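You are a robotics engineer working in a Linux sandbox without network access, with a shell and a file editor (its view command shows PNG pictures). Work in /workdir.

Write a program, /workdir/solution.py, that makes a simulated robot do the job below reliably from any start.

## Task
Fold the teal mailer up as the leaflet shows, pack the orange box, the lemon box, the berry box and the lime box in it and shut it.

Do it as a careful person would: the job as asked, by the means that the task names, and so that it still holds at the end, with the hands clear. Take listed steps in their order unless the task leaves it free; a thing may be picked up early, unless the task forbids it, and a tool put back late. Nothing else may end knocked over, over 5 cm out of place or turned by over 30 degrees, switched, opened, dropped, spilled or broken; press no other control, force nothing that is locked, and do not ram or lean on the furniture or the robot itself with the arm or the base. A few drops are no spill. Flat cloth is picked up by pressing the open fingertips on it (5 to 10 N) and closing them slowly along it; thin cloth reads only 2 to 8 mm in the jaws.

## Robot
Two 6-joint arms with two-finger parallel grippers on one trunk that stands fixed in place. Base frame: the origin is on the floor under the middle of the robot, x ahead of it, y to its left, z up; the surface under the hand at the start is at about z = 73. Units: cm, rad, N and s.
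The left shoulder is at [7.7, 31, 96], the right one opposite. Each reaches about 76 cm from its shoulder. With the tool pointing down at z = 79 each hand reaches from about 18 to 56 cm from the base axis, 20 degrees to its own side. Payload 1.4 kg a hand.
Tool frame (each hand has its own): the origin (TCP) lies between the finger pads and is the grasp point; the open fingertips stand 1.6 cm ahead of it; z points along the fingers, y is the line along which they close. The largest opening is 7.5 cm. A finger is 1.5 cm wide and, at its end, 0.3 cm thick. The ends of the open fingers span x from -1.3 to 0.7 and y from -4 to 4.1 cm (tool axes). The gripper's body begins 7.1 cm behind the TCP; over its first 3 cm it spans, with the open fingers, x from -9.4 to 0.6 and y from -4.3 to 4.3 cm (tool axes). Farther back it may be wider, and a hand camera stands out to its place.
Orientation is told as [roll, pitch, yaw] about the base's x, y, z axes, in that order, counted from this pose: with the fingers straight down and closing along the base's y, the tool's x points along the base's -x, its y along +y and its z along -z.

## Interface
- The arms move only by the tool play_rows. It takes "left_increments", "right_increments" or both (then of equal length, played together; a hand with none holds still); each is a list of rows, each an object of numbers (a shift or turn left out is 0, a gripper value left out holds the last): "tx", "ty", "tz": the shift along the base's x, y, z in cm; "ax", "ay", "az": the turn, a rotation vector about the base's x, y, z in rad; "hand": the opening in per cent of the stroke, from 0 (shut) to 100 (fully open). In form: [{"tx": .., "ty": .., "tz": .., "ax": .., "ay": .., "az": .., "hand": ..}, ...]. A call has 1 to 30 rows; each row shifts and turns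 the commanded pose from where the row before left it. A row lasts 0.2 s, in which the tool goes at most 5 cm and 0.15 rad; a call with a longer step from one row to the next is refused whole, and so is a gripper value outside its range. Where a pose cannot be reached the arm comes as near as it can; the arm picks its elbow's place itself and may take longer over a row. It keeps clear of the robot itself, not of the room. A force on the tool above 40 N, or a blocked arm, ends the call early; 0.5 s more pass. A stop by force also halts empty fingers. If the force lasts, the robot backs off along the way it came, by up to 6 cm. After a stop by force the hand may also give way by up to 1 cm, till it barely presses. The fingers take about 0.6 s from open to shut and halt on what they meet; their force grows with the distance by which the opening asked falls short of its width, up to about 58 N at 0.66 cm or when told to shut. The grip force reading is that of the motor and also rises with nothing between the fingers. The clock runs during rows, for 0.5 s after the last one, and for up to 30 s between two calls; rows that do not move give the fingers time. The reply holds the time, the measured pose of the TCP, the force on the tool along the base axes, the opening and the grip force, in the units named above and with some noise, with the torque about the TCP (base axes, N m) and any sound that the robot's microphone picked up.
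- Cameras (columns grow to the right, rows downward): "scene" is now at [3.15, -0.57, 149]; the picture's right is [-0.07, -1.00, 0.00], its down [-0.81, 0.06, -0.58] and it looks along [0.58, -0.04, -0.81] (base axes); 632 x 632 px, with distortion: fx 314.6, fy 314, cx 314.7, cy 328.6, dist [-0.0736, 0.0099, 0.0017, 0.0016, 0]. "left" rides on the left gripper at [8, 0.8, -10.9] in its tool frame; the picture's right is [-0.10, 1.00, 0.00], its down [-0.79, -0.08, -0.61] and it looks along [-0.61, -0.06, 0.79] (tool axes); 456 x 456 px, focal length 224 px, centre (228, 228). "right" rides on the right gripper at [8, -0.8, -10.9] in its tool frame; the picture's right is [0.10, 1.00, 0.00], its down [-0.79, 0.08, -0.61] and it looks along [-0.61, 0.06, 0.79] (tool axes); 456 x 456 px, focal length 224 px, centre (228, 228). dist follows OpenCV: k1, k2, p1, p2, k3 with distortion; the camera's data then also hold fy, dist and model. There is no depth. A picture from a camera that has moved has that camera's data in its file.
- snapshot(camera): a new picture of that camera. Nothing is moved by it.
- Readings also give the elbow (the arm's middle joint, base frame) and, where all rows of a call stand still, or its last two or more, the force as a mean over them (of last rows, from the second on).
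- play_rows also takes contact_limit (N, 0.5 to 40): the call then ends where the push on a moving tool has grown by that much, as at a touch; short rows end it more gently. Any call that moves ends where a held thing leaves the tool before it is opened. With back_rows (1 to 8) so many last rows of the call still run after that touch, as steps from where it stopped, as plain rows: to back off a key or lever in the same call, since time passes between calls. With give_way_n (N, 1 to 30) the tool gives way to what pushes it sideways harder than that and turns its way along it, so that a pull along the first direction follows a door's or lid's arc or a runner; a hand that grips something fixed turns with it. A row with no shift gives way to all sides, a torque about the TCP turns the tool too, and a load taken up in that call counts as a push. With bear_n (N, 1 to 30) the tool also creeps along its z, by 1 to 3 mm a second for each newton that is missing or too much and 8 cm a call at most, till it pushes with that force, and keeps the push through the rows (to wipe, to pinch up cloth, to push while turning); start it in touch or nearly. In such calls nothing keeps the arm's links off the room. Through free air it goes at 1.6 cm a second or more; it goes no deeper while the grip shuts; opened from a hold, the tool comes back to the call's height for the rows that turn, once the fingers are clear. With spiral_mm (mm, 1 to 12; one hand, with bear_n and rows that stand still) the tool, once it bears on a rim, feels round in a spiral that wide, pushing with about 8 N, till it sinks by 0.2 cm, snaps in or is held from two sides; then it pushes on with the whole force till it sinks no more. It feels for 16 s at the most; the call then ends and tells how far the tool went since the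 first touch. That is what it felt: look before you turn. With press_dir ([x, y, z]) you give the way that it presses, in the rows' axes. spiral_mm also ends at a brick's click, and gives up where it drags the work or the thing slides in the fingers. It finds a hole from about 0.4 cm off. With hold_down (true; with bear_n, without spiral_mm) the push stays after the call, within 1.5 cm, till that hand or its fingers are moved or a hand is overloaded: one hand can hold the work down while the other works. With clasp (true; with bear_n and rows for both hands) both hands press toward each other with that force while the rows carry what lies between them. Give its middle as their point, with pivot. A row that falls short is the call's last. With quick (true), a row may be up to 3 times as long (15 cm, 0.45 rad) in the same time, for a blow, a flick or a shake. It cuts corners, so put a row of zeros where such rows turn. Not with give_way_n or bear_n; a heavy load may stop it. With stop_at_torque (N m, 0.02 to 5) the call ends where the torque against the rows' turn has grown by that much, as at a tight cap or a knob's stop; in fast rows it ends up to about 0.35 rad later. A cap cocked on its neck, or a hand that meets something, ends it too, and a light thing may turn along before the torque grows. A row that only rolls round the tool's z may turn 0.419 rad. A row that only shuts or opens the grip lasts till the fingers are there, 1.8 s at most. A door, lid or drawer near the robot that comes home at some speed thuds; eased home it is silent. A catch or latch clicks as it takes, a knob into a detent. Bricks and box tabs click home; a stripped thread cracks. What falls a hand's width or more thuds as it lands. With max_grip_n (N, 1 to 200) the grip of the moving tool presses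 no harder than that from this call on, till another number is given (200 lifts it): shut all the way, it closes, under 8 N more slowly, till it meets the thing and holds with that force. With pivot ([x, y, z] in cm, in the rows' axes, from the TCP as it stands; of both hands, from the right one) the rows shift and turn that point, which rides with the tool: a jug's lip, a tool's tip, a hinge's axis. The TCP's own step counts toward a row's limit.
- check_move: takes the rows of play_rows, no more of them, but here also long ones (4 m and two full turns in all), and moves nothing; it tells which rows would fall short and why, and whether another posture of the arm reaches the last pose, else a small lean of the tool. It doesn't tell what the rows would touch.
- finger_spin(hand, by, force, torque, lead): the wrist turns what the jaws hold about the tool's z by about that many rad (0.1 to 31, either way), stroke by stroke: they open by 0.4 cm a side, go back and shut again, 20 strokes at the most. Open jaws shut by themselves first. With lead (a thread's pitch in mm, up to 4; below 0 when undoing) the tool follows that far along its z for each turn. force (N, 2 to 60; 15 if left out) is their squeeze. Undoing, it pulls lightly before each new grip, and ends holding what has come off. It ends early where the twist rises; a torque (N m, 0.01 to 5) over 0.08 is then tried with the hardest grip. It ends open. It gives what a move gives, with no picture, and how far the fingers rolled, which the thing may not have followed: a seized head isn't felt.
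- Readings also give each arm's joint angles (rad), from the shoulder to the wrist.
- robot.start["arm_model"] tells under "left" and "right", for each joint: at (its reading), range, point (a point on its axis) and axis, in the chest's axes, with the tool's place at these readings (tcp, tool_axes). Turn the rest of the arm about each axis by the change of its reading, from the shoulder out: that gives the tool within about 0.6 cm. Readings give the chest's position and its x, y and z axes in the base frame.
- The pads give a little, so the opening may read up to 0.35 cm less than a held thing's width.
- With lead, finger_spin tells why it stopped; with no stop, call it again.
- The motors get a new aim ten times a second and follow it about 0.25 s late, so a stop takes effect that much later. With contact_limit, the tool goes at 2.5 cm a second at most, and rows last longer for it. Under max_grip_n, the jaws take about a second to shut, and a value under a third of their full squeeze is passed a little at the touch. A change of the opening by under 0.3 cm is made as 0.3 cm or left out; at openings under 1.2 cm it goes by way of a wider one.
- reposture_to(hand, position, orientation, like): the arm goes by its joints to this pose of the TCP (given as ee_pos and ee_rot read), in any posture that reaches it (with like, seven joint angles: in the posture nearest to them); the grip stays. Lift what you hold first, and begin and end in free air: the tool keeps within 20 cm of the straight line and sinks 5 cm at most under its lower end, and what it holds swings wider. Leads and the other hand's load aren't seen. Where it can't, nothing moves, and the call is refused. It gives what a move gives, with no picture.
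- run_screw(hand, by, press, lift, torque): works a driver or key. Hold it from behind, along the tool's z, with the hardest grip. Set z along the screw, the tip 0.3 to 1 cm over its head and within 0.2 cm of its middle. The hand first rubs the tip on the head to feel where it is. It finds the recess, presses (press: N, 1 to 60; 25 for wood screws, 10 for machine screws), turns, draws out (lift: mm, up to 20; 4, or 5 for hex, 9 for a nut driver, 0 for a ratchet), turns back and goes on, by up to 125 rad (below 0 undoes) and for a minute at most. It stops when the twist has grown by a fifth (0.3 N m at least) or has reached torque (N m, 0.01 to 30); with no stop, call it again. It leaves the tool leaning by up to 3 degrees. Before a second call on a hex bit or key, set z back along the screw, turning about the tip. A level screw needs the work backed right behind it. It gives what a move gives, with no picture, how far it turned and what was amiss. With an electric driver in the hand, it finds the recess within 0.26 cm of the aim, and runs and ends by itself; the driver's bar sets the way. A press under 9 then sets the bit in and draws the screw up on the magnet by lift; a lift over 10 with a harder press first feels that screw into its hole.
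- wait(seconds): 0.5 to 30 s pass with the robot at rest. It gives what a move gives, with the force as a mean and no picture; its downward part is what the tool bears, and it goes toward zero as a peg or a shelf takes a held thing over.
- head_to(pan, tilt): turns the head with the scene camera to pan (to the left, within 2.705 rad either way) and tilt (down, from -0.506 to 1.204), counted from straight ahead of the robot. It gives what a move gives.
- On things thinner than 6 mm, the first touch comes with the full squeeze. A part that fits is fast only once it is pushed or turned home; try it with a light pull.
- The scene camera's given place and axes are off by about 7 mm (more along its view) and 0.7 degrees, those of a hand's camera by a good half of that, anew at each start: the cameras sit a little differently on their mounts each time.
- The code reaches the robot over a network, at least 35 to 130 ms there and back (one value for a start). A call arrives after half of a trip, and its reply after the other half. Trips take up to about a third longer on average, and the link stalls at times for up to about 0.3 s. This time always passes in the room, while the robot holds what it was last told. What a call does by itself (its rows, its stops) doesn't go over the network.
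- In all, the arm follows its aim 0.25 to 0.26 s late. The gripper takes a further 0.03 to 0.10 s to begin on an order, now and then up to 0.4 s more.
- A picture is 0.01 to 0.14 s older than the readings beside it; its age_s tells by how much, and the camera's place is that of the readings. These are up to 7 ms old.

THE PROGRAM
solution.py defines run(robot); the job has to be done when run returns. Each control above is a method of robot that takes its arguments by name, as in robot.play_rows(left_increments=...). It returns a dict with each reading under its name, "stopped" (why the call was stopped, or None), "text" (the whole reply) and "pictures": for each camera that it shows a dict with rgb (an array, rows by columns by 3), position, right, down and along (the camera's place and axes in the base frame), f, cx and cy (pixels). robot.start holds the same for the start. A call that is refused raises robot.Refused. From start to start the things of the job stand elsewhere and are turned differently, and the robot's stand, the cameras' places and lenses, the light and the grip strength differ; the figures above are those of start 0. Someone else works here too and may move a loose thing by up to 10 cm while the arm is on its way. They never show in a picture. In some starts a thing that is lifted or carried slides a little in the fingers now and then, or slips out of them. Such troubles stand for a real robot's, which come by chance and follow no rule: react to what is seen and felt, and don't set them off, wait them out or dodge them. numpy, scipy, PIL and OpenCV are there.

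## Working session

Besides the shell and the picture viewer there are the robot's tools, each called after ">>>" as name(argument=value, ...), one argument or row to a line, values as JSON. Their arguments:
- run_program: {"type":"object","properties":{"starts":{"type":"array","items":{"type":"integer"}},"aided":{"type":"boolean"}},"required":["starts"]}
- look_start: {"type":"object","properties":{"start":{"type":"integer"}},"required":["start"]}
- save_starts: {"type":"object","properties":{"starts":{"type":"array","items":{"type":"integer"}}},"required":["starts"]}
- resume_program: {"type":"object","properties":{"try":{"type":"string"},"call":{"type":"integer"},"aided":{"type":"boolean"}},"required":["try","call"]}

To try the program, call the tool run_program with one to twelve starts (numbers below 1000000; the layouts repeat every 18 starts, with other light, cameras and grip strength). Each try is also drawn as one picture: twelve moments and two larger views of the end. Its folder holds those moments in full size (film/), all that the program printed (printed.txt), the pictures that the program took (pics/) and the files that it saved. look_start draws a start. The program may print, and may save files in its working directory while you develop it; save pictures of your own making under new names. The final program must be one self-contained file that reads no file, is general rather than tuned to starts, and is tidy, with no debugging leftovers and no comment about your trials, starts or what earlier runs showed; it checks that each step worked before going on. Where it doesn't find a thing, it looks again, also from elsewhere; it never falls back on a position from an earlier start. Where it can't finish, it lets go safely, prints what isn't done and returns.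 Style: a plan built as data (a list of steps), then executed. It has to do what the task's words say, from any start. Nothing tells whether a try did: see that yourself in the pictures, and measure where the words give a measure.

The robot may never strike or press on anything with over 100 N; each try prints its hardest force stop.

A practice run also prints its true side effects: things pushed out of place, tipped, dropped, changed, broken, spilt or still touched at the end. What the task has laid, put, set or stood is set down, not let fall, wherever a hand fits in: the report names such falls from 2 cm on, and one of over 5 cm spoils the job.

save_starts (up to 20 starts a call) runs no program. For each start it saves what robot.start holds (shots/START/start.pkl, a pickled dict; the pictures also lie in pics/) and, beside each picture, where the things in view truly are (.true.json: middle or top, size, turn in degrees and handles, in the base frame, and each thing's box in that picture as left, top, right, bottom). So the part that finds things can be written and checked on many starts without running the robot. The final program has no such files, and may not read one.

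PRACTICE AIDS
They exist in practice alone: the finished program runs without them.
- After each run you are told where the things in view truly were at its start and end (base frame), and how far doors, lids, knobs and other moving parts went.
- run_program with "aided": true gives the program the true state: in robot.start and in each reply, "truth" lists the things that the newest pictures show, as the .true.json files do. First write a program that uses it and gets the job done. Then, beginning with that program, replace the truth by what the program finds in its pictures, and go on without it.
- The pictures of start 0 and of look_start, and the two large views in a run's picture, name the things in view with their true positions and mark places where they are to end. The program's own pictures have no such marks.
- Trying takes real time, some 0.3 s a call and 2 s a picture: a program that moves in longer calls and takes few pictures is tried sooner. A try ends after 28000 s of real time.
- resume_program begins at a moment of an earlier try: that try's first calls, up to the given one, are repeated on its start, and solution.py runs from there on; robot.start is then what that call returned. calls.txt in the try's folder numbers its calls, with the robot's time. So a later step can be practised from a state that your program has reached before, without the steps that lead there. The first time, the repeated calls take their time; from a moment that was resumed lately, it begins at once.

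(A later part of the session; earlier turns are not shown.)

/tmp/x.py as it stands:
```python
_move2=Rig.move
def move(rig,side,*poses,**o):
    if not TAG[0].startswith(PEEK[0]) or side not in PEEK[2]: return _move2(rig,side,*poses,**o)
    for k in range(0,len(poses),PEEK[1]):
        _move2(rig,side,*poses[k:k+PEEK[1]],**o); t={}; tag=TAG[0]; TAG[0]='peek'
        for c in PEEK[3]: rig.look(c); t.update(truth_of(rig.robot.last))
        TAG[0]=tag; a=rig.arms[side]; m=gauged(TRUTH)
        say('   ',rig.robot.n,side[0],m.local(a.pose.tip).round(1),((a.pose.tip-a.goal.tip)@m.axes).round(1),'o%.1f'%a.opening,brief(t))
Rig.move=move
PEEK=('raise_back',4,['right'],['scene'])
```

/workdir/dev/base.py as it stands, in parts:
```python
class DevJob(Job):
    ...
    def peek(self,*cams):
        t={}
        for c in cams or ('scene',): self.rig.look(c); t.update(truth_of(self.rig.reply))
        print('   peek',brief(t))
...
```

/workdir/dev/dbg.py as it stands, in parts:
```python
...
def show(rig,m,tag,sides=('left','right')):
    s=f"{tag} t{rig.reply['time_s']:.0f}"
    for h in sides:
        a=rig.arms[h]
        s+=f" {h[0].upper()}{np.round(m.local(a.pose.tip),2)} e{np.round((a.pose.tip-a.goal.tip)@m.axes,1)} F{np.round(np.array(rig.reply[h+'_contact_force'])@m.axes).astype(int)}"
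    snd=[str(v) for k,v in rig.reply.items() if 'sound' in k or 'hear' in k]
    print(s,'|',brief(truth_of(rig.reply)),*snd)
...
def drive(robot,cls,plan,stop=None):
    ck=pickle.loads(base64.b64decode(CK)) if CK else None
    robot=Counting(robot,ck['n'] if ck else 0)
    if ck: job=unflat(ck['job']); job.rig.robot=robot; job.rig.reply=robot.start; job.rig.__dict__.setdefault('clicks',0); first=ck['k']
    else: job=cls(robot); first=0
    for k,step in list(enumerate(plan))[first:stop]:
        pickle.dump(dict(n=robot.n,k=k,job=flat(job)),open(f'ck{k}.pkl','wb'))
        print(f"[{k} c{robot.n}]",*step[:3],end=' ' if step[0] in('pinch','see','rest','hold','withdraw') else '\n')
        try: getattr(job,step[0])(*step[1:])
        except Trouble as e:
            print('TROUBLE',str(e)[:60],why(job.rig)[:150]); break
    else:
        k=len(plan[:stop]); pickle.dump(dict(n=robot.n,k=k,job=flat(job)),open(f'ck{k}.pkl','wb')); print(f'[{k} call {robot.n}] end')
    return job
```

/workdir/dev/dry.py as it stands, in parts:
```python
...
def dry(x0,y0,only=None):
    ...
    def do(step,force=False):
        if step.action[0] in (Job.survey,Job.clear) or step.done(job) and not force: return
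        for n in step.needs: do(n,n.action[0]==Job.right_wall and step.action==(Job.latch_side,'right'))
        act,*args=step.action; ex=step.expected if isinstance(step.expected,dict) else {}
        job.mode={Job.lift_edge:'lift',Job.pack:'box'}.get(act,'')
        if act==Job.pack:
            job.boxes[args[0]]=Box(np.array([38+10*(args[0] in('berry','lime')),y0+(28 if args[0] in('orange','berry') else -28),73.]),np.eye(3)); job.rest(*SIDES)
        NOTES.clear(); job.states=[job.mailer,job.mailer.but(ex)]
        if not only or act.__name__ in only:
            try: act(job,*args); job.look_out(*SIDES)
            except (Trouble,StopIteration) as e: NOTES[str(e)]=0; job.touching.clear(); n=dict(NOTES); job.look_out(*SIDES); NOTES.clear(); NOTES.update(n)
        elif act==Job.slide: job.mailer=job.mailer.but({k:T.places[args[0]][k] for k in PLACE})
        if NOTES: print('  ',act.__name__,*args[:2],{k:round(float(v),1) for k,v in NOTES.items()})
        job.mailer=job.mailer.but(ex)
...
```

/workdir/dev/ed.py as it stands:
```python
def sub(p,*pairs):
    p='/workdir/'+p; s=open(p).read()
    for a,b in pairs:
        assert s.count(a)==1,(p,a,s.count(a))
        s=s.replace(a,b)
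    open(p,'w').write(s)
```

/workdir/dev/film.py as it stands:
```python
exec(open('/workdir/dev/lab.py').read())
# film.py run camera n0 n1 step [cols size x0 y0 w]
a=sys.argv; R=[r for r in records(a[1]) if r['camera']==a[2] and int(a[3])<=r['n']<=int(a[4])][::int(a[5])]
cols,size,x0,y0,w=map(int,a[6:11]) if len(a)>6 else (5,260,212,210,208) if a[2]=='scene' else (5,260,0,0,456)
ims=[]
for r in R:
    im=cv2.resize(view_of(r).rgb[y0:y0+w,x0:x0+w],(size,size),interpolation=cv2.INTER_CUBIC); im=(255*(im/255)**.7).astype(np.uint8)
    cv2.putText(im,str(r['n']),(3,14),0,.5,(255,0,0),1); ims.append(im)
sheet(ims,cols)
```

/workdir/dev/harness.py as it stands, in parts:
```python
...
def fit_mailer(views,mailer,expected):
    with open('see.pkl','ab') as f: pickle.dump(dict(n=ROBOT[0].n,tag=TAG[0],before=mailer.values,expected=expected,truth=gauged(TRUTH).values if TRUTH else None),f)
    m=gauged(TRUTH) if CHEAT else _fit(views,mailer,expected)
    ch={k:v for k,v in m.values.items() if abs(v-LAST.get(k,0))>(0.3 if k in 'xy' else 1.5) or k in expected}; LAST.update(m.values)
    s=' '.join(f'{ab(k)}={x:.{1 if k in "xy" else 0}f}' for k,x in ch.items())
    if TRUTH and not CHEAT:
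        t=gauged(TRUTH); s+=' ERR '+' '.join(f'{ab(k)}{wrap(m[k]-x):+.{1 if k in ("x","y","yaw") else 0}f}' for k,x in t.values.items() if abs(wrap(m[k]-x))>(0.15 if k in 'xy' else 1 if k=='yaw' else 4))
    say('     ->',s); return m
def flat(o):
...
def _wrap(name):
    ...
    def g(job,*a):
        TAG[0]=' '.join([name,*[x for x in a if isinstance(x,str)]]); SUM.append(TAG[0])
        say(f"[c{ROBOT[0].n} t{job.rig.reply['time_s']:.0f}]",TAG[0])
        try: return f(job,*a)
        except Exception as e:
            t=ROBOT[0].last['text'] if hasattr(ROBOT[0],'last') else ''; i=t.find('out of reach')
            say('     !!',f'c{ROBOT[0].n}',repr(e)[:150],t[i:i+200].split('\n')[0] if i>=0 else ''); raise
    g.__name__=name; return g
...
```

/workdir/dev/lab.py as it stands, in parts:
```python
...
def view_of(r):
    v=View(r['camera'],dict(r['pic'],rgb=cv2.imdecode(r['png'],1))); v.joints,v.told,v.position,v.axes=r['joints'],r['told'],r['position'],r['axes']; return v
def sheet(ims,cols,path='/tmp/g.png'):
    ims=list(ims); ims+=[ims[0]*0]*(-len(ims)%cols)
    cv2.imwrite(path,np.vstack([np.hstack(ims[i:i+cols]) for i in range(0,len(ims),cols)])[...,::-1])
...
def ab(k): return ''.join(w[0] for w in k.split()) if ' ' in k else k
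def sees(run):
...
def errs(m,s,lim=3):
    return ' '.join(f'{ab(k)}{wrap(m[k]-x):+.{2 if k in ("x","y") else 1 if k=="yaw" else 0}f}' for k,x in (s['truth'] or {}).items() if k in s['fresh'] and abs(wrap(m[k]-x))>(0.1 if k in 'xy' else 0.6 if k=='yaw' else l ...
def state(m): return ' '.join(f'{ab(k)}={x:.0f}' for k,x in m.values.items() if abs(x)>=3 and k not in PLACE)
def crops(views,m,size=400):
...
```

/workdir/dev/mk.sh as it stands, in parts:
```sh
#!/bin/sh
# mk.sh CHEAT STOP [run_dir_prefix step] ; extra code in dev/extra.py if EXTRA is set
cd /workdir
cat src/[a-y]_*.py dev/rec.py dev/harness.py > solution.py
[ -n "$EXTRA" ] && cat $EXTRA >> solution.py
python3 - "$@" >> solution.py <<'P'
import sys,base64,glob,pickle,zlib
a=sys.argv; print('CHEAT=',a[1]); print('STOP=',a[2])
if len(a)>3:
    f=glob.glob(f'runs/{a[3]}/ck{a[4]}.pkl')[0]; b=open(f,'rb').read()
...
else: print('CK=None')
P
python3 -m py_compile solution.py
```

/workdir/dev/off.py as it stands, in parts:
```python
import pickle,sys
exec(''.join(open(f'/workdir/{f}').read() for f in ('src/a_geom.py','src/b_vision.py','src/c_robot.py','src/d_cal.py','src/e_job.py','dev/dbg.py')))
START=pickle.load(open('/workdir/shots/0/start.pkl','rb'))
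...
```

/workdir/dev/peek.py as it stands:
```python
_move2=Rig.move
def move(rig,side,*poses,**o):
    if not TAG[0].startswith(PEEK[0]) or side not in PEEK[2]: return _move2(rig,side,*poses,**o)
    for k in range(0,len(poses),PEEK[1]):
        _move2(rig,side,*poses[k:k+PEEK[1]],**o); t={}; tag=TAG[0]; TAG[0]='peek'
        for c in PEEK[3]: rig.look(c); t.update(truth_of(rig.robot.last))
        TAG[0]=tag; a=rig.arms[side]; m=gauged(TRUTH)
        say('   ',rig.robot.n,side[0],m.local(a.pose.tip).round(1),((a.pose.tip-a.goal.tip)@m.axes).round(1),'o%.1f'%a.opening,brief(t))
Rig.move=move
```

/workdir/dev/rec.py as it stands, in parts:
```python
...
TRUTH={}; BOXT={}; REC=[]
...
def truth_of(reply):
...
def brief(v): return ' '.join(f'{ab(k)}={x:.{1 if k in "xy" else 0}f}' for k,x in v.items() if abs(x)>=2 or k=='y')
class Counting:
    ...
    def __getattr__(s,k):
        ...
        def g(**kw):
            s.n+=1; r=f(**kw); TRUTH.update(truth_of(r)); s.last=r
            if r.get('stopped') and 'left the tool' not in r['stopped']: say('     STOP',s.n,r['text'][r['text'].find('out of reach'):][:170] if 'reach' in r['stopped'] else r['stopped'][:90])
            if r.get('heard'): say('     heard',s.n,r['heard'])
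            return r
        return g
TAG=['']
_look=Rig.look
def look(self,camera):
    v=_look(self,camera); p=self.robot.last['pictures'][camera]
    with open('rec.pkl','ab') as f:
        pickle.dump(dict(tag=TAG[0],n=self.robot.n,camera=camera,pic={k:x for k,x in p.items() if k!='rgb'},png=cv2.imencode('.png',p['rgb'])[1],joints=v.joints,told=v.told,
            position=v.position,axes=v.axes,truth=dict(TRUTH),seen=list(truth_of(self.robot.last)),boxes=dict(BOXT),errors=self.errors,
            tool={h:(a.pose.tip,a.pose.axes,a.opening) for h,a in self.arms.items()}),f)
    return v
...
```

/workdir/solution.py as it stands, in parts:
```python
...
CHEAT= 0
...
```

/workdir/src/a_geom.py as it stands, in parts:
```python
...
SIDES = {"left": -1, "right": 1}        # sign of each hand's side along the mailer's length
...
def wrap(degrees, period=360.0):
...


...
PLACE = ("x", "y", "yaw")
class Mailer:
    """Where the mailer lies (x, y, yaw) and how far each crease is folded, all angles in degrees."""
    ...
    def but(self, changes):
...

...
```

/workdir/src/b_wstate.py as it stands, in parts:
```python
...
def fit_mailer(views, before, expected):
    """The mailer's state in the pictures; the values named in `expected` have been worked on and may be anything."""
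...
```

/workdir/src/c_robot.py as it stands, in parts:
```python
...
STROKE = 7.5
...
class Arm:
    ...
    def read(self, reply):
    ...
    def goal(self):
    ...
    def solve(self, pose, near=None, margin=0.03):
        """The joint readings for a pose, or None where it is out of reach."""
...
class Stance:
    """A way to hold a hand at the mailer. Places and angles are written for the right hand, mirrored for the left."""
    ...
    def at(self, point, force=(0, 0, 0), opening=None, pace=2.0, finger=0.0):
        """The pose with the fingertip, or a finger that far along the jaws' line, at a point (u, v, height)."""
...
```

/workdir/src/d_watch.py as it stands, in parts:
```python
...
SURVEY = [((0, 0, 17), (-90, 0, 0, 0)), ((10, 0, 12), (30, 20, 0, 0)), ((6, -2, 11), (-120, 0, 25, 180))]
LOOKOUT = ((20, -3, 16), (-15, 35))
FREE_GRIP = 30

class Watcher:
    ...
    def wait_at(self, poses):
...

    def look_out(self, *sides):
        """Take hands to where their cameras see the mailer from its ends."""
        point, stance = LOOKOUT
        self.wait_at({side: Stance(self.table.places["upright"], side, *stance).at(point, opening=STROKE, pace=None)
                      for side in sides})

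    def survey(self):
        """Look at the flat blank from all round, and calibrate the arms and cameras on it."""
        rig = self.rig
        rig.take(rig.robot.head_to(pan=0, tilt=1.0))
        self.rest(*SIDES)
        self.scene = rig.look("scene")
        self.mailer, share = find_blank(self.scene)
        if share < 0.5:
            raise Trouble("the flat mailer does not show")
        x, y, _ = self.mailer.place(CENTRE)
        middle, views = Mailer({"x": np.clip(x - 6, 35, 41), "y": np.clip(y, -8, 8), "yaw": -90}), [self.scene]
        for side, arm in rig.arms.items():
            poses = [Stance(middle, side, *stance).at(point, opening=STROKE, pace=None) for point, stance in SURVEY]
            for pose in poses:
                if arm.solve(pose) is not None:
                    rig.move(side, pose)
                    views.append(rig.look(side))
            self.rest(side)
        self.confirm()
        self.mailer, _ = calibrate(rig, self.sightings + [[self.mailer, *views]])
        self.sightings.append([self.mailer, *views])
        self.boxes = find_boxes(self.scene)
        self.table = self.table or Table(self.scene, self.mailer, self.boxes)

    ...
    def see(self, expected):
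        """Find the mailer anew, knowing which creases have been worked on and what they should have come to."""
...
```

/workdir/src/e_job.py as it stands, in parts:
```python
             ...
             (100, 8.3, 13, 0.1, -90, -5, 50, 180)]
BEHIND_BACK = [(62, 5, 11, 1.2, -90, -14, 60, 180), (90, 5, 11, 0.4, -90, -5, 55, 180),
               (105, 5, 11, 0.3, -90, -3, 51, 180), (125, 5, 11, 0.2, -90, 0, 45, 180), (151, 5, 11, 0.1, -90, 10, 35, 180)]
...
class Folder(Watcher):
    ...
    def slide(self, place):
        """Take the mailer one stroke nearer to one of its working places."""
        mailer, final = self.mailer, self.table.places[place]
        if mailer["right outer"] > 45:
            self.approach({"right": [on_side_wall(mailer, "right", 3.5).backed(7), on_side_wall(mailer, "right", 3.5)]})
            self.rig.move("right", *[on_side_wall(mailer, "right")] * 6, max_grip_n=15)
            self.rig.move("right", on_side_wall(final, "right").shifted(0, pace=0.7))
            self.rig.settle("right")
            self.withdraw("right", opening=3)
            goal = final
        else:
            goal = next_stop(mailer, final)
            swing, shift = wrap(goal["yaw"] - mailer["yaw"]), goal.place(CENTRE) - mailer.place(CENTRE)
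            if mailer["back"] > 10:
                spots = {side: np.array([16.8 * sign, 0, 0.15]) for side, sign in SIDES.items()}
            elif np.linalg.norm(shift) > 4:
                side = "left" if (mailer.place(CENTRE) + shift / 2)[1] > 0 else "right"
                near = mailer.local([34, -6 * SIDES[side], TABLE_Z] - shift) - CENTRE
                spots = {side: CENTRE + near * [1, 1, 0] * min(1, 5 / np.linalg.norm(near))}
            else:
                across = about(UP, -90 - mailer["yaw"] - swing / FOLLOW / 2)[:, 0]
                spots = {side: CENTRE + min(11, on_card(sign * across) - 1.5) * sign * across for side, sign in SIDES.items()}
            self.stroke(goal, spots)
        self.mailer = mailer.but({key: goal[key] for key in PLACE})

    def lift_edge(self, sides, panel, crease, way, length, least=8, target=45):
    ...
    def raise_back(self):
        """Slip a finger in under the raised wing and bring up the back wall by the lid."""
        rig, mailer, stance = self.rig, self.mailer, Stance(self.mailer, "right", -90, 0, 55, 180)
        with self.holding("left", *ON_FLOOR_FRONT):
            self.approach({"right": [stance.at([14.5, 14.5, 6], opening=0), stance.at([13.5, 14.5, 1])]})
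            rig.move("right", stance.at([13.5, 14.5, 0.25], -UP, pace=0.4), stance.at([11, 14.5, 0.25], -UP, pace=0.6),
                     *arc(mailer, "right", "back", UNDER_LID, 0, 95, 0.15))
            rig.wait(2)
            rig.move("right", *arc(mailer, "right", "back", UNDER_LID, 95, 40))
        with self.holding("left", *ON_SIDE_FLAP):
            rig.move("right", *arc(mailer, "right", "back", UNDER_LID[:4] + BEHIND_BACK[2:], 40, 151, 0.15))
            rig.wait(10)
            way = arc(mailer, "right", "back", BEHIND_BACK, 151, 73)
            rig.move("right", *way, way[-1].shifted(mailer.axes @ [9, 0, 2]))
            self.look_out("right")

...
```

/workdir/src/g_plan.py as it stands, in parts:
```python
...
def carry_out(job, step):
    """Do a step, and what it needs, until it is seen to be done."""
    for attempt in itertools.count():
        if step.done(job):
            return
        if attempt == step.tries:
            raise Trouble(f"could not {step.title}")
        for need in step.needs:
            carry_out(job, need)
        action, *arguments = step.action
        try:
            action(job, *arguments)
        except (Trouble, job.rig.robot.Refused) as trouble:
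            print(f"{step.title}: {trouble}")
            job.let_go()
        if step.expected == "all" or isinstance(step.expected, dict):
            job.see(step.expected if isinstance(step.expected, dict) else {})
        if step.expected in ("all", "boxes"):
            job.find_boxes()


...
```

View /tmp/g.png

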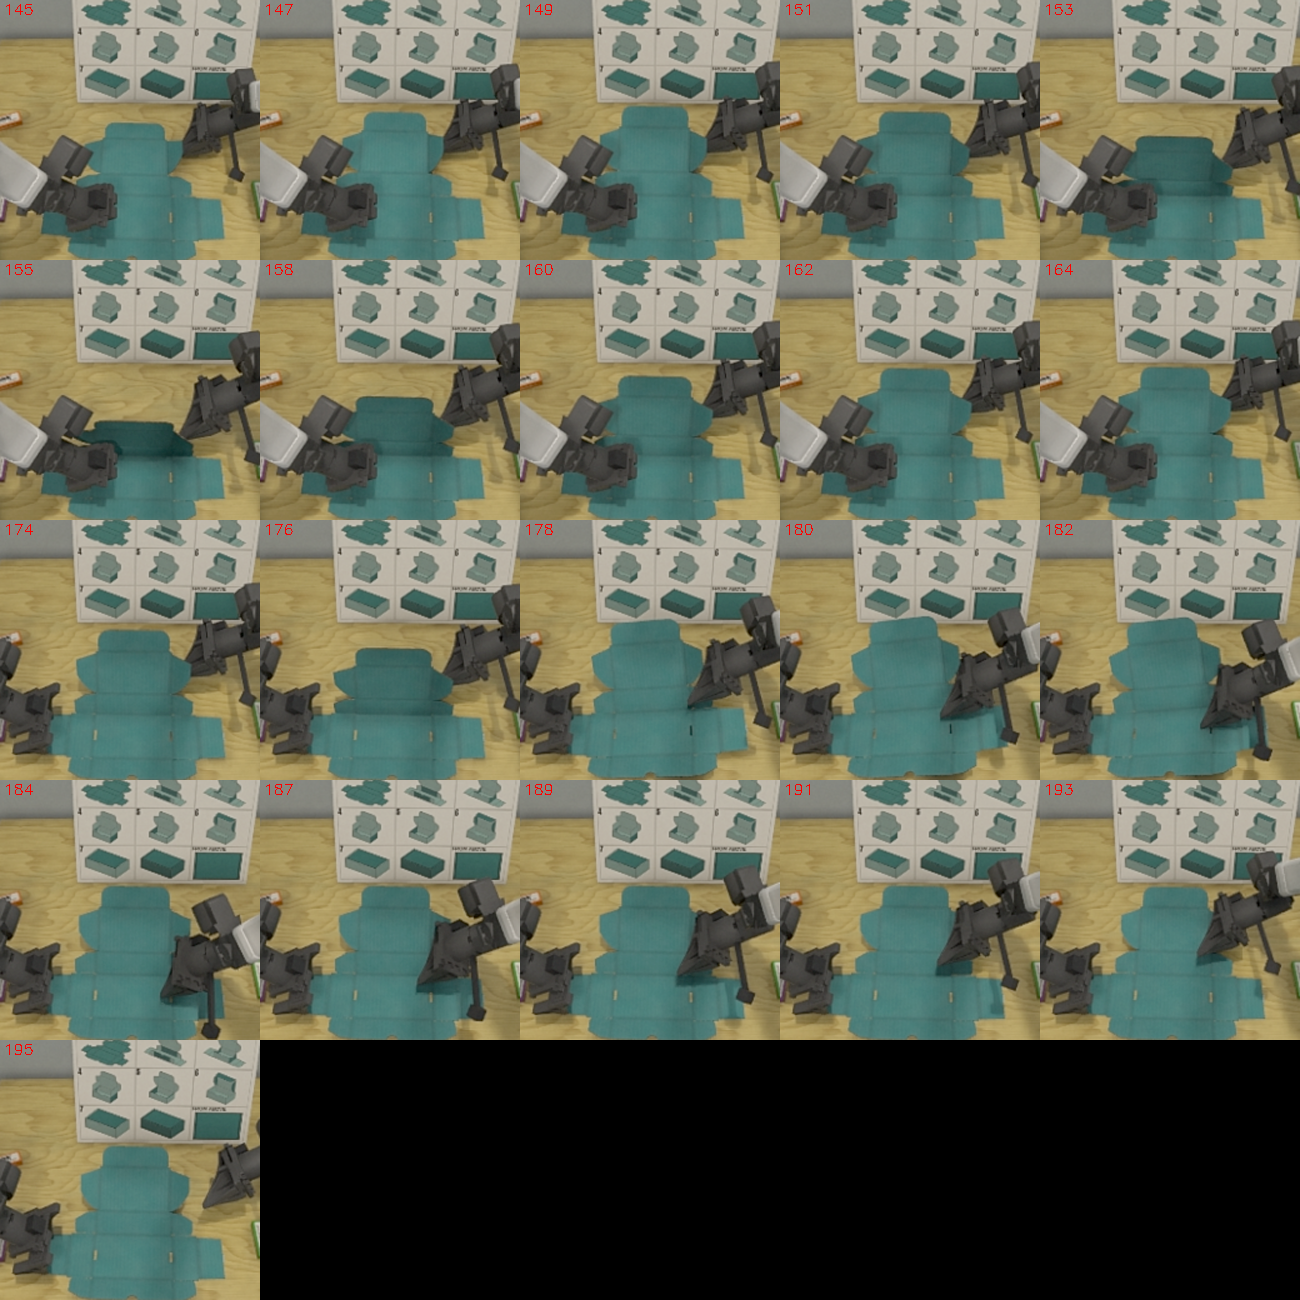

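```bash
cd /workdir; python3 - <<'EOF'
exec(open('dev/ed.py').read())
sub('src/e_job.py',('''BEHIND_BACK = [(62''','''ONTO_LID = [(40, 8.3, 14, 0, -90, 0, 60, 180), (58, 8.3, 14, 0.1, -90, -5, 60, 180), (78, 5, 13.5, 0.4, -90, -8, 57, 180)]
BEHIND_BACK = [(62'''),('UNDER_LID[:4] + BEHIND_BACK[2:]','ONTO_LID + BEHIND_BACK[2:]'))
sub('src/d_watch.py',('''            for pose in poses:
                if arm.solve(pose) is not None:''','''            for pose in poses + ([self.lookout(side)] if self.table else []):
                if arm.solve(pose) is not None:'''),
('''    def look_out(self, *sides):
        """Take hands to where their cameras see the mailer from its ends."""
        point, stance = LOOKOUT
        self.wait_at({side: Stance(self.table.places["upright"], side, *stance).at(point, opening=STROKE, pace=None)
                      for side in sides})
''','''    def lookout(self, side):
        """The pose from which a hand's camera sees the mailer end on."""
        return Stance(self.table.places["upright"], side, -15, 35).at([20, -3, 16], opening=STROKE, pace=None)

    def look_out(self, *sides):
        self.wait_at({side: self.lookout(side) for side in sides})
'''),('LOOKOUT = ((20, -3, 16), (-15, 35))\n',''))
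sub('src/e_job.py',('''        self.mailer = mailer.but({key: goal[key] for key in PLACE})
''','''        return {key: goal[key] for key in PLACE}
'''))
sub('dev/dry.py',("try: act(job,*args); job","try: ex=ex|(act(job,*args) or {}); job"))
sub('src/g_plan.py',('''        try:
            action(job, *arguments)
''','''        more = {}
        try:
            more = action(job, *arguments) or {}
'''),('job.see(step.expected if isinstance(step.expected, dict) else {})','job.see(step.expected | more if isinstance(step.expected, dict) else {})'))
sub('dev/harness.py',("if abs(wrap(m[k]-x))>(0.15","if k in FRESH and abs(wrap(m[k]-x))>(0.25"),
("    if TRUTH and not CHEAT:\n","    if TRUTH and not CHEAT:\n        FRESH={k for f in SEEN[-3:] for k in f}\n"))
sub('dev/rec.py',("TAG=['']\n","TAG=['']; SEEN=[]\n"),("    with open('rec.pkl'","    SEEN.append(list(truth_of(self.robot.last)))\n    with open('rec.pkl'"))
EOF
python3 dev/dry.py "31,-5 36,2" raise_back;  sh dev/mk.sh 0 None 078_start0 6
```

```text
x0,y0 31.0 -5.0
x0,y0 36.0 2.0
   raise_back {'r~right wing': 1.4}runs/078_start0/ck6.pkl call 131
```

>>> resume_program(
  try="078_start0",
  call=131,
  aided=true,
)

```text
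start 0: the program ran to its end; ended at 511 s after 154 calls; force stops 1, the hardest at 40 N; side effects: none; picture: runs/080_start0/film.png
truly, at the start (base frame, cm): teal mailer middle [37.1, -0.8, 73.1], turned -73.0 degrees; orange box middle [58.7, 29.6, 73.9], turned -70.0 degrees; teal mailer inside top [37.4, -0.7, 73.2], turned -73.0 degrees; lemon box middle [55.3, -36.3, 73.9], turned -177.0 degrees; berry box middle [52.1, 15.4, 74.1], turned 45.0 degrees; lime box middle [53.8, -25.6, 73.9], turned -147.0 degrees; teal mailer right front ear middle [33.1, -12.6, 73.1], turned to -0.0 degrees (shut 90.0, open 0.0); teal mailer right inner wall middle [41.8, -16.3, 73.1], turned to -0.0 degrees (shut 90.0, open 0.0); teal mailer right wall top middle [41.1, -13.7, 73.1], turned to -0.0 degrees (shut 90.0, open 0.0); teal mailer right outer wall middle [40.2, -11.1, 73.1], turned to -0.0 degrees (shut 90.0, open 0.0); teal mailer right back ear middle [47.0, -8.3, 73.1], turned to 0.0 degrees (shut 90.0, open 0.0); teal mailer front wall middle [30.0, -2.9, 73.1], turned to -0.0 degrees (shut 90.0, open 0.0); teal mailer back wall middle [44.1, 1.4, 73.1], turned to -0.0 degrees (shut 90.0, open 0.0); mill crank middle [44.0, 50.3, 76.1], turned -90.0 degrees; teal mailer right lid wing middle [54.0, -5.3, 73.1], turned to 0.0 degrees (shut 90.0, open 0.0); ring burr middle [38.5, 58.5, 74.3], turned -120.0 degrees
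truly, at the end (base frame, cm): teal mailer middle [38.1, 1.8, 73.1], turned -108.0 degrees; orange box middle [58.7, 29.6, 73.9], turned -70.0 degrees; teal mailer inside top [38.5, 1.7, 73.2], turned -108.0 degrees; lemon box middle [55.3, -36.3, 73.9], turned -177.0 degrees; berry box middle [37.5, 27.1, 73.9], turned 0.0 degrees; lime box middle [37.7, -28.4, 73.9], turned -180.0 degrees; cracked liner middle [44.5, -49.0, 81.7], turned 90.0 degrees; flask cup middle [42.5, -65.0, 89.6], turned -90.0 degrees; mill crank middle [44.0, 50.3, 76.1], turned -90.0 degrees; ring burr middle [38.5, 58.5, 74.3], turned -120.0 degrees; domed thumb nut middle [50.0, 47.0, 75.0], turned 90.0 degrees; flask casing middle [42.5, -65.0, 80.5], turned -90.0 degrees; parts board middle [50.0, 50.0, 74.1], turned -90.0 degrees; setting wheel middle [50.0, 53.3, 74.4], turned 90.0 degrees; mill spindle middle [56.0, 53.5, 80.0], turned 90.0 degrees; teal mailer left front ear middle [36.0, 13.1, 75.4], turned to -12.4 degrees (shut 90.0, open 0.0)
truly, parts that move: teal mailer right front ear turns from 90 (shut) to 0 (open) degrees: -0 at the start, -27.2 to -0 on the way, -12.4 at the end; teal mailer right inner wall turns from 90 (shut) to 0 (open) degrees: -0 at the start, -0 to 0.2 on the way, 0.2 at the end; teal mailer right wall top turns from 90 (shut) to 0 (open) degrees: -0 at the start, -0.2 to 0.5 on the way, -0.1 at the end; teal mailer right outer wall turns from 90 (shut) to 0 (open) degrees: -0 at the start, -0 to 0.2 on the way, 0.1 at the end; teal mailer right back ear turns from 90 (shut) to 0 (open) degrees: 0 at the start, -6.4 to 0.4 on the way, -1.2 at the end; teal mailer front wall turns from 90 (shut) to 0 (open) degrees: -0 at the start, -0 to 148.6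 on the way, 88.1 at the end; teal mailer back wall turns from 90 (shut) to 0 (open) degrees: -0 at the start, -0.1 to 143.1 on the way, 75.3 at the end; teal mailer right lid wing turns from 90 (shut) to 0 (open) degrees: 0 at the start, 0 to 37.4 on the way, 20.3 at the end
crease the front wall: a move was cut short: stopped in row 4 (right hand): the force on the tool passed its limit at 40 N (the readings are from after the stop); the commanded pose is now the measured one
FAILED 10 could not set the back wall upright
c 285 cpu 22 {'slide upright': 2, 'crease_front': 3, 'right_wall back': 3}
```

```bash
cd /workdir; cut -c1-170 runs/080_start0/log.txt
```

```text
== 6 c132
[c132 t227] raise_back
     -> front=15 back=86 lid=0 lfe=4 rfe=2 rw=21 x=35.2 y=-0.8 yaw=-92 ERR 
== 7 c164
== 8 c164
[c164 t294] slide upright
     -> front=13 back=81 tuck=-8 lw=-1 rfe=3 x=41.8 y=-0.3 yaw=-90 ERR 
== 9 c176
[c176 t310] crease_front
     -> front=25 tuck=-12 lfe=1 lw=-4 rfe=1 rw=17 x=44.8 yaw=-73 ERR tuck-12 lw-4
[c197 t353] slide upright
     -> back=78 lfe=4 rfe=-0 rw=13 x=42.6 y=-0.7 yaw=-87 ERR lw-4 rw-8
[c209 t370] crease_front
     STOP 218 stopped in row 4 (right hand): the force on the tool passed its limit at 40 N (the reading
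     !! c218 Trouble('a move was cut short: stopped in row 4 (right hand): the force on the tool passed its limit at 40 N (the readings are from after the stop); t 
     -> front=23 tuck=-13 lw=-6 rfe=2 ERR lw-6 rw-8
[c224 t390] crease_front
     -> front=93 ERR lfe+16 lw-6 rfe+16 rw-8
== 10 c246
[c246 t436] right_wall back
     -> back=78 tuck=-15 lfe=2 rw=17 x=41.6 y=0.7 yaw=-92 ERR lfe+14 lw-6 rfe+16
[c258 t459] right_wall back
     -> back=76 tuck=-12 lfe=-5 lbe=-3 rfe=-11 rw=20 x=40.1 y=1.3 yaw=-99 ERR lfe+7 lw-6
[c271 t483] right_wall back
     -> front=84 back=76 lfe=-1 lbe=-5 lw=-1 rw=16 x=38.8 y=2.2 yaw=-108 ERR tuck-12 lfe+11 rw-5
FAILED 10 could not set the back wall upright
```

```bash
cd /workdir; cat > dev/show.py <<'EOF'
exec(open('/workdir/dev/lab.py').read())
# show.py run n... : refit and overlay
ims=[]; N=list(map(int,sys.argv[2:]))
for s in sees(sys.argv[1]):
    if any(abs(s['n']-n)<=1 for n in N):
        V=[view_of(r) for r in s['recs']]; m=fit_mailer(V,Mailer(s['before']),s['expected']); ims+=crops(V,m)
        print(s['n'],s['tag'],state(m),'ERR',errs(m,s),'| fresh',*[f"{ab(k)}={s['truth'][k]:.0f}" for k in s['fresh'] if k in('front','back','lid','tuck')])
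sheet([(255*(i/255)**.75).astype(np.uint8) for i in ims],3)
EOF
python3 dev/show.py 080 176 197 246
```

```text
176 slide upright front=13 back=81 tuck=-8 lfe=5 rfe=3 rw=21 ERR lfe+4 rfe+3 x+0.12 | fresh
197 crease_front front=25 back=81 tuck=-12 lw=-4 rw=17 ERR tuck-12 lw-4 rw-4 | fresh tuck=0
246 crease_front front=93 back=78 tuck=-13 lfe=4 lw=-6 rfe=3 rw=13 ERR lfe+16 lbe+3 lw-6 rfe+16 rw-8 yaw-0.7 | fresh
```

View /tmp/g.png

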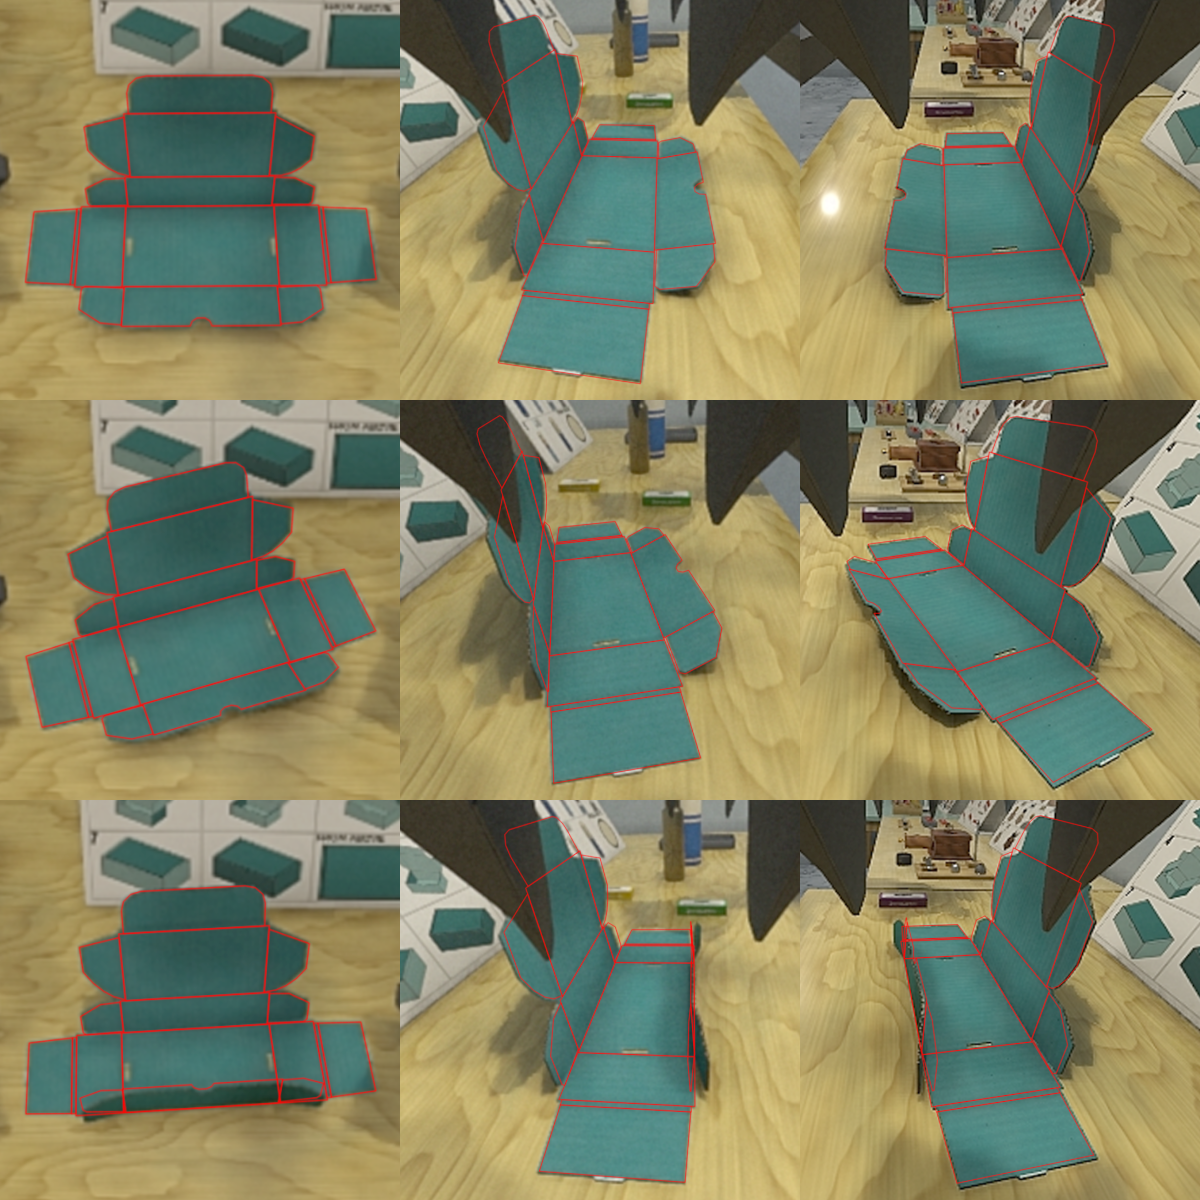

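```bash
cd /workdir; python3 - <<'EOF'
exec(open('dev/ed.py').read())
sub('dev/rec.py',("else r['stopped'][:90])","else r['stopped'][:60],*[(r[h+'_ee_pos'],r[h+'_contact_force'],r[h+'_opening']) for h in SIDES if h+'_increments' in kw])"))
sub('dev/harness.py',("repr(e)[:150]","str(e)[:60]"))
sub('dev/peek.py',("'o%.1f'%a.opening,brief(t))","'o%.1f'%a.opening,(np.array(rig.reply[side+'_contact_force'])@m.axes).round(),brief({k:v for k,v in t.items() if len(PEEK)<5 or k in PEEK[4]}))"))
EOF
(cat dev/peek.py; echo "PEEK=('crease_front',2,['right','left'],['scene'],('x','y','yaw','front','back','tilt'))") > /tmp/x.py; EXTRA=/tmp/x.py sh dev/mk.sh 0 10 080_start0 9
```

```text
runs/080_start0/ck9.pkl call 176
```

>>> resume_program(
  try="080_start0",
  call=176,
  aided=true,
)

```text
start 0: the program ran to its end; ended at 375 s after 70 calls; force stops 0; side effects: none; picture: runs/081_start0/film.png
truly, at the start (base frame, cm): teal mailer middle [37.1, -0.8, 73.1], turned -73.0 degrees; orange box middle [58.7, 29.6, 73.9], turned -70.0 degrees; teal mailer inside top [37.4, -0.7, 73.2], turned -73.0 degrees; lemon box middle [55.3, -36.3, 73.9], turned -177.0 degrees; berry box middle [52.1, 15.4, 74.1], turned 45.0 degrees; lime box middle [53.8, -25.6, 73.9], turned -147.0 degrees; teal mailer right front ear middle [33.1, -12.6, 73.1], turned to -0.0 degrees (shut 90.0, open 0.0); teal mailer right inner wall middle [41.8, -16.3, 73.1], turned to -0.0 degrees (shut 90.0, open 0.0); teal mailer right wall top middle [41.1, -13.7, 73.1], turned to -0.0 degrees (shut 90.0, open 0.0); teal mailer right outer wall middle [40.2, -11.1, 73.1], turned to -0.0 degrees (shut 90.0, open 0.0); teal mailer right back ear middle [47.0, -8.3, 73.1],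 turned to 0.0 degrees (shut 90.0, open 0.0); teal mailer front wall middle [30.0, -2.9, 73.1], turned to -0.0 degrees (shut 90.0, open 0.0); teal mailer back wall middle [44.1, 1.4, 73.1], turned to -0.0 degrees (shut 90.0, open 0.0); mill crank middle [44.0, 50.3, 76.1], turned -90.0 degrees; teal mailer right lid wing middle [54.0, -5.3, 73.1], turned to 0.0 degrees (shut 90.0, open 0.0); ring burr middle [38.5, 58.5, 74.3], turned -120.0 degrees
truly, at the end (base frame, cm): teal mailer middle [42.0, -0.8, 73.1], turned -84.0 degrees; orange box middle [58.7, 29.6, 73.9], turned -70.0 degrees; teal mailer inside top [42.4, -0.8, 73.2], turned -84.0 degrees; lemon box middle [55.3, -36.3, 73.9], turned -177.0 degrees; berry box middle [37.5, 27.1, 73.9], turned 0.0 degrees; lime box middle [37.7, -28.4, 73.9], turned -180.0 degrees; cracked liner middle [44.5, -49.0, 81.7], turned 90.0 degrees; flask cup middle [42.5, -65.0, 89.6], turned -90.0 degrees; mill crank middle [44.0, 50.3, 76.1], turned -90.0 degrees; ring burr middle [38.5, 58.5, 74.3], turned -120.0 degrees; domed thumb nut middle [50.0, 47.0, 75.0], turned 90.0 degrees; flask casing middle [42.5, -65.0, 80.5], turned -90.0 degrees; parts board middle [50.0, 50.0, 74.1], turned -90.0 degrees; setting wheel middle [50.0, 53.3, 74.4], turned 90.0 degrees; mill spindle middle [56.0, 53.5, 80.0], turned 90.0 degrees; teal mailer left inner wall middle [40.4, 15.3, 73.1], turned to 0.2 degrees (shut 90.0, open 0.0)
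truly, parts that move: teal mailer right front ear turns from 90 (shut) to 0 (open) degrees: -0 at the start, -6 to -0 on the way, -1.2 at the end; teal mailer right inner wall turns from 90 (shut) to 0 (open) degrees: -0 at the start, -0 to 0.1 on the way, 0.1 at the end; teal mailer right wall top turns from 90 (shut) to 0 (open) degrees: -0 at the start, -0.1 to 0.5 on the way, -0.1 at the end; teal mailer right outer wall turns from 90 (shut) to 0 (open) degrees: -0 at the start, -0 to 0.3 on the way, 0 at the end; teal mailer right back ear turns from 90 (shut) to 0 (open) degrees: 0 at the start, -6.4 to 0.4 on the way, -1.2 at the end; teal mailer front wall turns from 90 (shut) to 0 (open) degrees: -0 at the start, -0 to 140.5 on the way, 83.4 at the end; teal mailer back wall turns from 90 (shut) to 0 (open) degrees: -0 at the start, -0.1 to 143.1 on the way, 78.8 at the end; teal mailer right lid wing turns from 90 (shut) to 0 (open) degrees: 0 at the start, 0 to 37.4 on the way, 20.4 at the end
DONE 10
c 246 cpu 4 {}
```

```bash
cd /workdir; cut -c1-150 runs/081_start0/log.txt | head -40;  python3 dev/film.py 081 scene 178 215 1
```

```text
== 9 c177
[c177 t310] crease_front
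    184 l [-6.   0.9  0. ] [-0.4 -0.7 -0.4] o0.0 [-2. -3. 19.] x=41.0 y=-0.5 yaw=-90 back=79 front=16
    190 r [  4.7 -10.    1. ] [-0.2 -0.5 -0.3] o0.0 [ 1. -2. -3.] x=41.0 y=-0.6 yaw=-90 front=14 back=79
    192 r [ 4.7 -9.7  1.7] [-0.2 -0.5 -0.2] o0.0 [ 0. -2. -4.] x=41.0 y=-0.6 yaw=-90 front=24 back=79
    194 r [ 4.7 -9.3  2.5] [-0.2 -0.5 -0.1] o0.0 [ 1. -3. -2.] x=41.0 y=-0.6 yaw=-90 front=32 back=79
    196 r [ 4.7 -9.1  2.9] [ 0.  -0.6 -0.3] o0.0 [ 1. -2. -3.] x=41.2 y=-0.6 yaw=-89 front=38 back=79
    198 r [ 4.8 -8.7  3.2] [ 0.3 -0.7 -0.4] o0.0 [ 1. -4. -4.] x=41.4 y=-0.7 yaw=-88 front=42 back=79
    200 r [ 4.6 -8.5  3.5] [ 0.4 -0.8 -0.4] o0.0 [ 2. -4. -1.] x=41.6 y=-0.7 yaw=-86 front=47 back=79
    202 r [ 4.7 -8.3  3.6] [ 0.6 -1.  -0.5] o0.0 [ 2. -5.  1.] x=41.8 y=-0.8 yaw=-85 front=50 back=79
    204 r [ 4.4 -7.5  3.8] [ 0.4 -0.7 -0.4] o0.0 [ 2. -5.  2.] x=41.9 y=-0.8 yaw=-84 front=60 back=79
    206 r [ 4.2 -6.   4.2] [0.2 0.1 0. ] o0.0 [ 0. -3. -1.] x=42.0 y=-0.8 yaw=-84 front=79 back=79
    208 r [ 4.2 -5.3  4.3] [0.1 0.2 0.2] o0.0 [ 0. -5.  0.] x=42.0 y=-0.8 yaw=-84 front=90 back=79
    210 r [ 4.3 -4.5  4.2] [0.1 0.4 0.3] o0.0 [ 2. -5.  2.] x=42.0 y=-0.8 yaw=-84 front=101 back=79
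    212 r [ 4.3 -3.8  3.9] [-0.   0.5  0.3] o0.0 [-0. -4.  2.] x=42.0 y=-0.8 yaw=-84 front=114 back=79
    214 r [ 4.3 -3.2  3.6] [-0.1  0.6  0.3] o0.0 [ 0. -4.  2.] x=42.0 y=-0.8 yaw=-84 front=124 back=79
    216 r [ 4.3 -3.1  2.8] [-0.1  0.1  0.1] o0.0 [ 1. -3.  2.] x=42.0 y=-0.8 yaw=-84 front=132 back=79
    218 r [ 4.3 -2.8  2.5] [-0.2  0.1  0.3] o0.0 [ 1. -5.  5.] x=42.0 y=-0.8 yaw=-84 front=140 back=79
    221 r [ 4.2 -3.   2.7] [-0.2  0.   0.2] o0.0 [-0.  2. -0.] x=42.0 y=-0.8 yaw=-84 front=136 back=79
    223 r [ 4.2 -3.8  3.1] [-0.2 -0.3  0.1] o0.0 [-0.  2. -2.] x=42.0 y=-0.8 yaw=-84 front=119 back=79
    225 r [ 4.3 -4.5  3.3] [-0.  -0.5 -0.1] o0.0 [-0.  1. -1.] x=42.0 y=-0.8 yaw=-84 front=106 back=79
    227 r [ 4.3 -5.   3.7] [ 0.  -0.4 -0.1] o0.0 [-1.  2. -2.] x=42.0 y=-0.8 yaw=-84 front=96 back=79
    229 r [ 4.2 -5.4  4.1] [ 0.1 -0.1  0.1] o0.0 [-1.  1. -1.] x=42.0 y=-0.8 yaw=-84 front=89 back=79
    231 r [ 4.1 -5.8  4.4] [0.  0.1 0.2] o0.0 [-1.  1. -0.] x=42.0 y=-0.8 yaw=-84 front=83 back=79
    233 r [ 4.  -6.5  4.4] [0.  0.1 0.2] o0.0 [-1.  2. -1.] x=42.0 y=-0.8 yaw=-84 front=83 back=79
    235 r [ 3.9 -7.3  4.3] [-0.  -0.   0.1] o0.0 [-1.  1. -2.] x=42.0 y=-0.8 yaw=-84 front=83 back=79
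    237 r [ 3.7 -9.1  4.2] [-0.   0.   0.2] o0.0 [-1.  2. -0.] x=42.0 y=-0.8 yaw=-84 front=83 back=79
    239 r [ 3.5 -9.1 10.7] [-0.2  0.3  0.6] o0.0 [-2.  1. -1.] x=42.0 y=-0.8 yaw=-84 back=79 front=83
     -> front=88 back=81 lid=2 tuck=-12 lfe=2 lw=-4 rfe=-2 rr=2 rw=18 x=42.9 y=-0.5 yaw=-84 ERR lw-4
```

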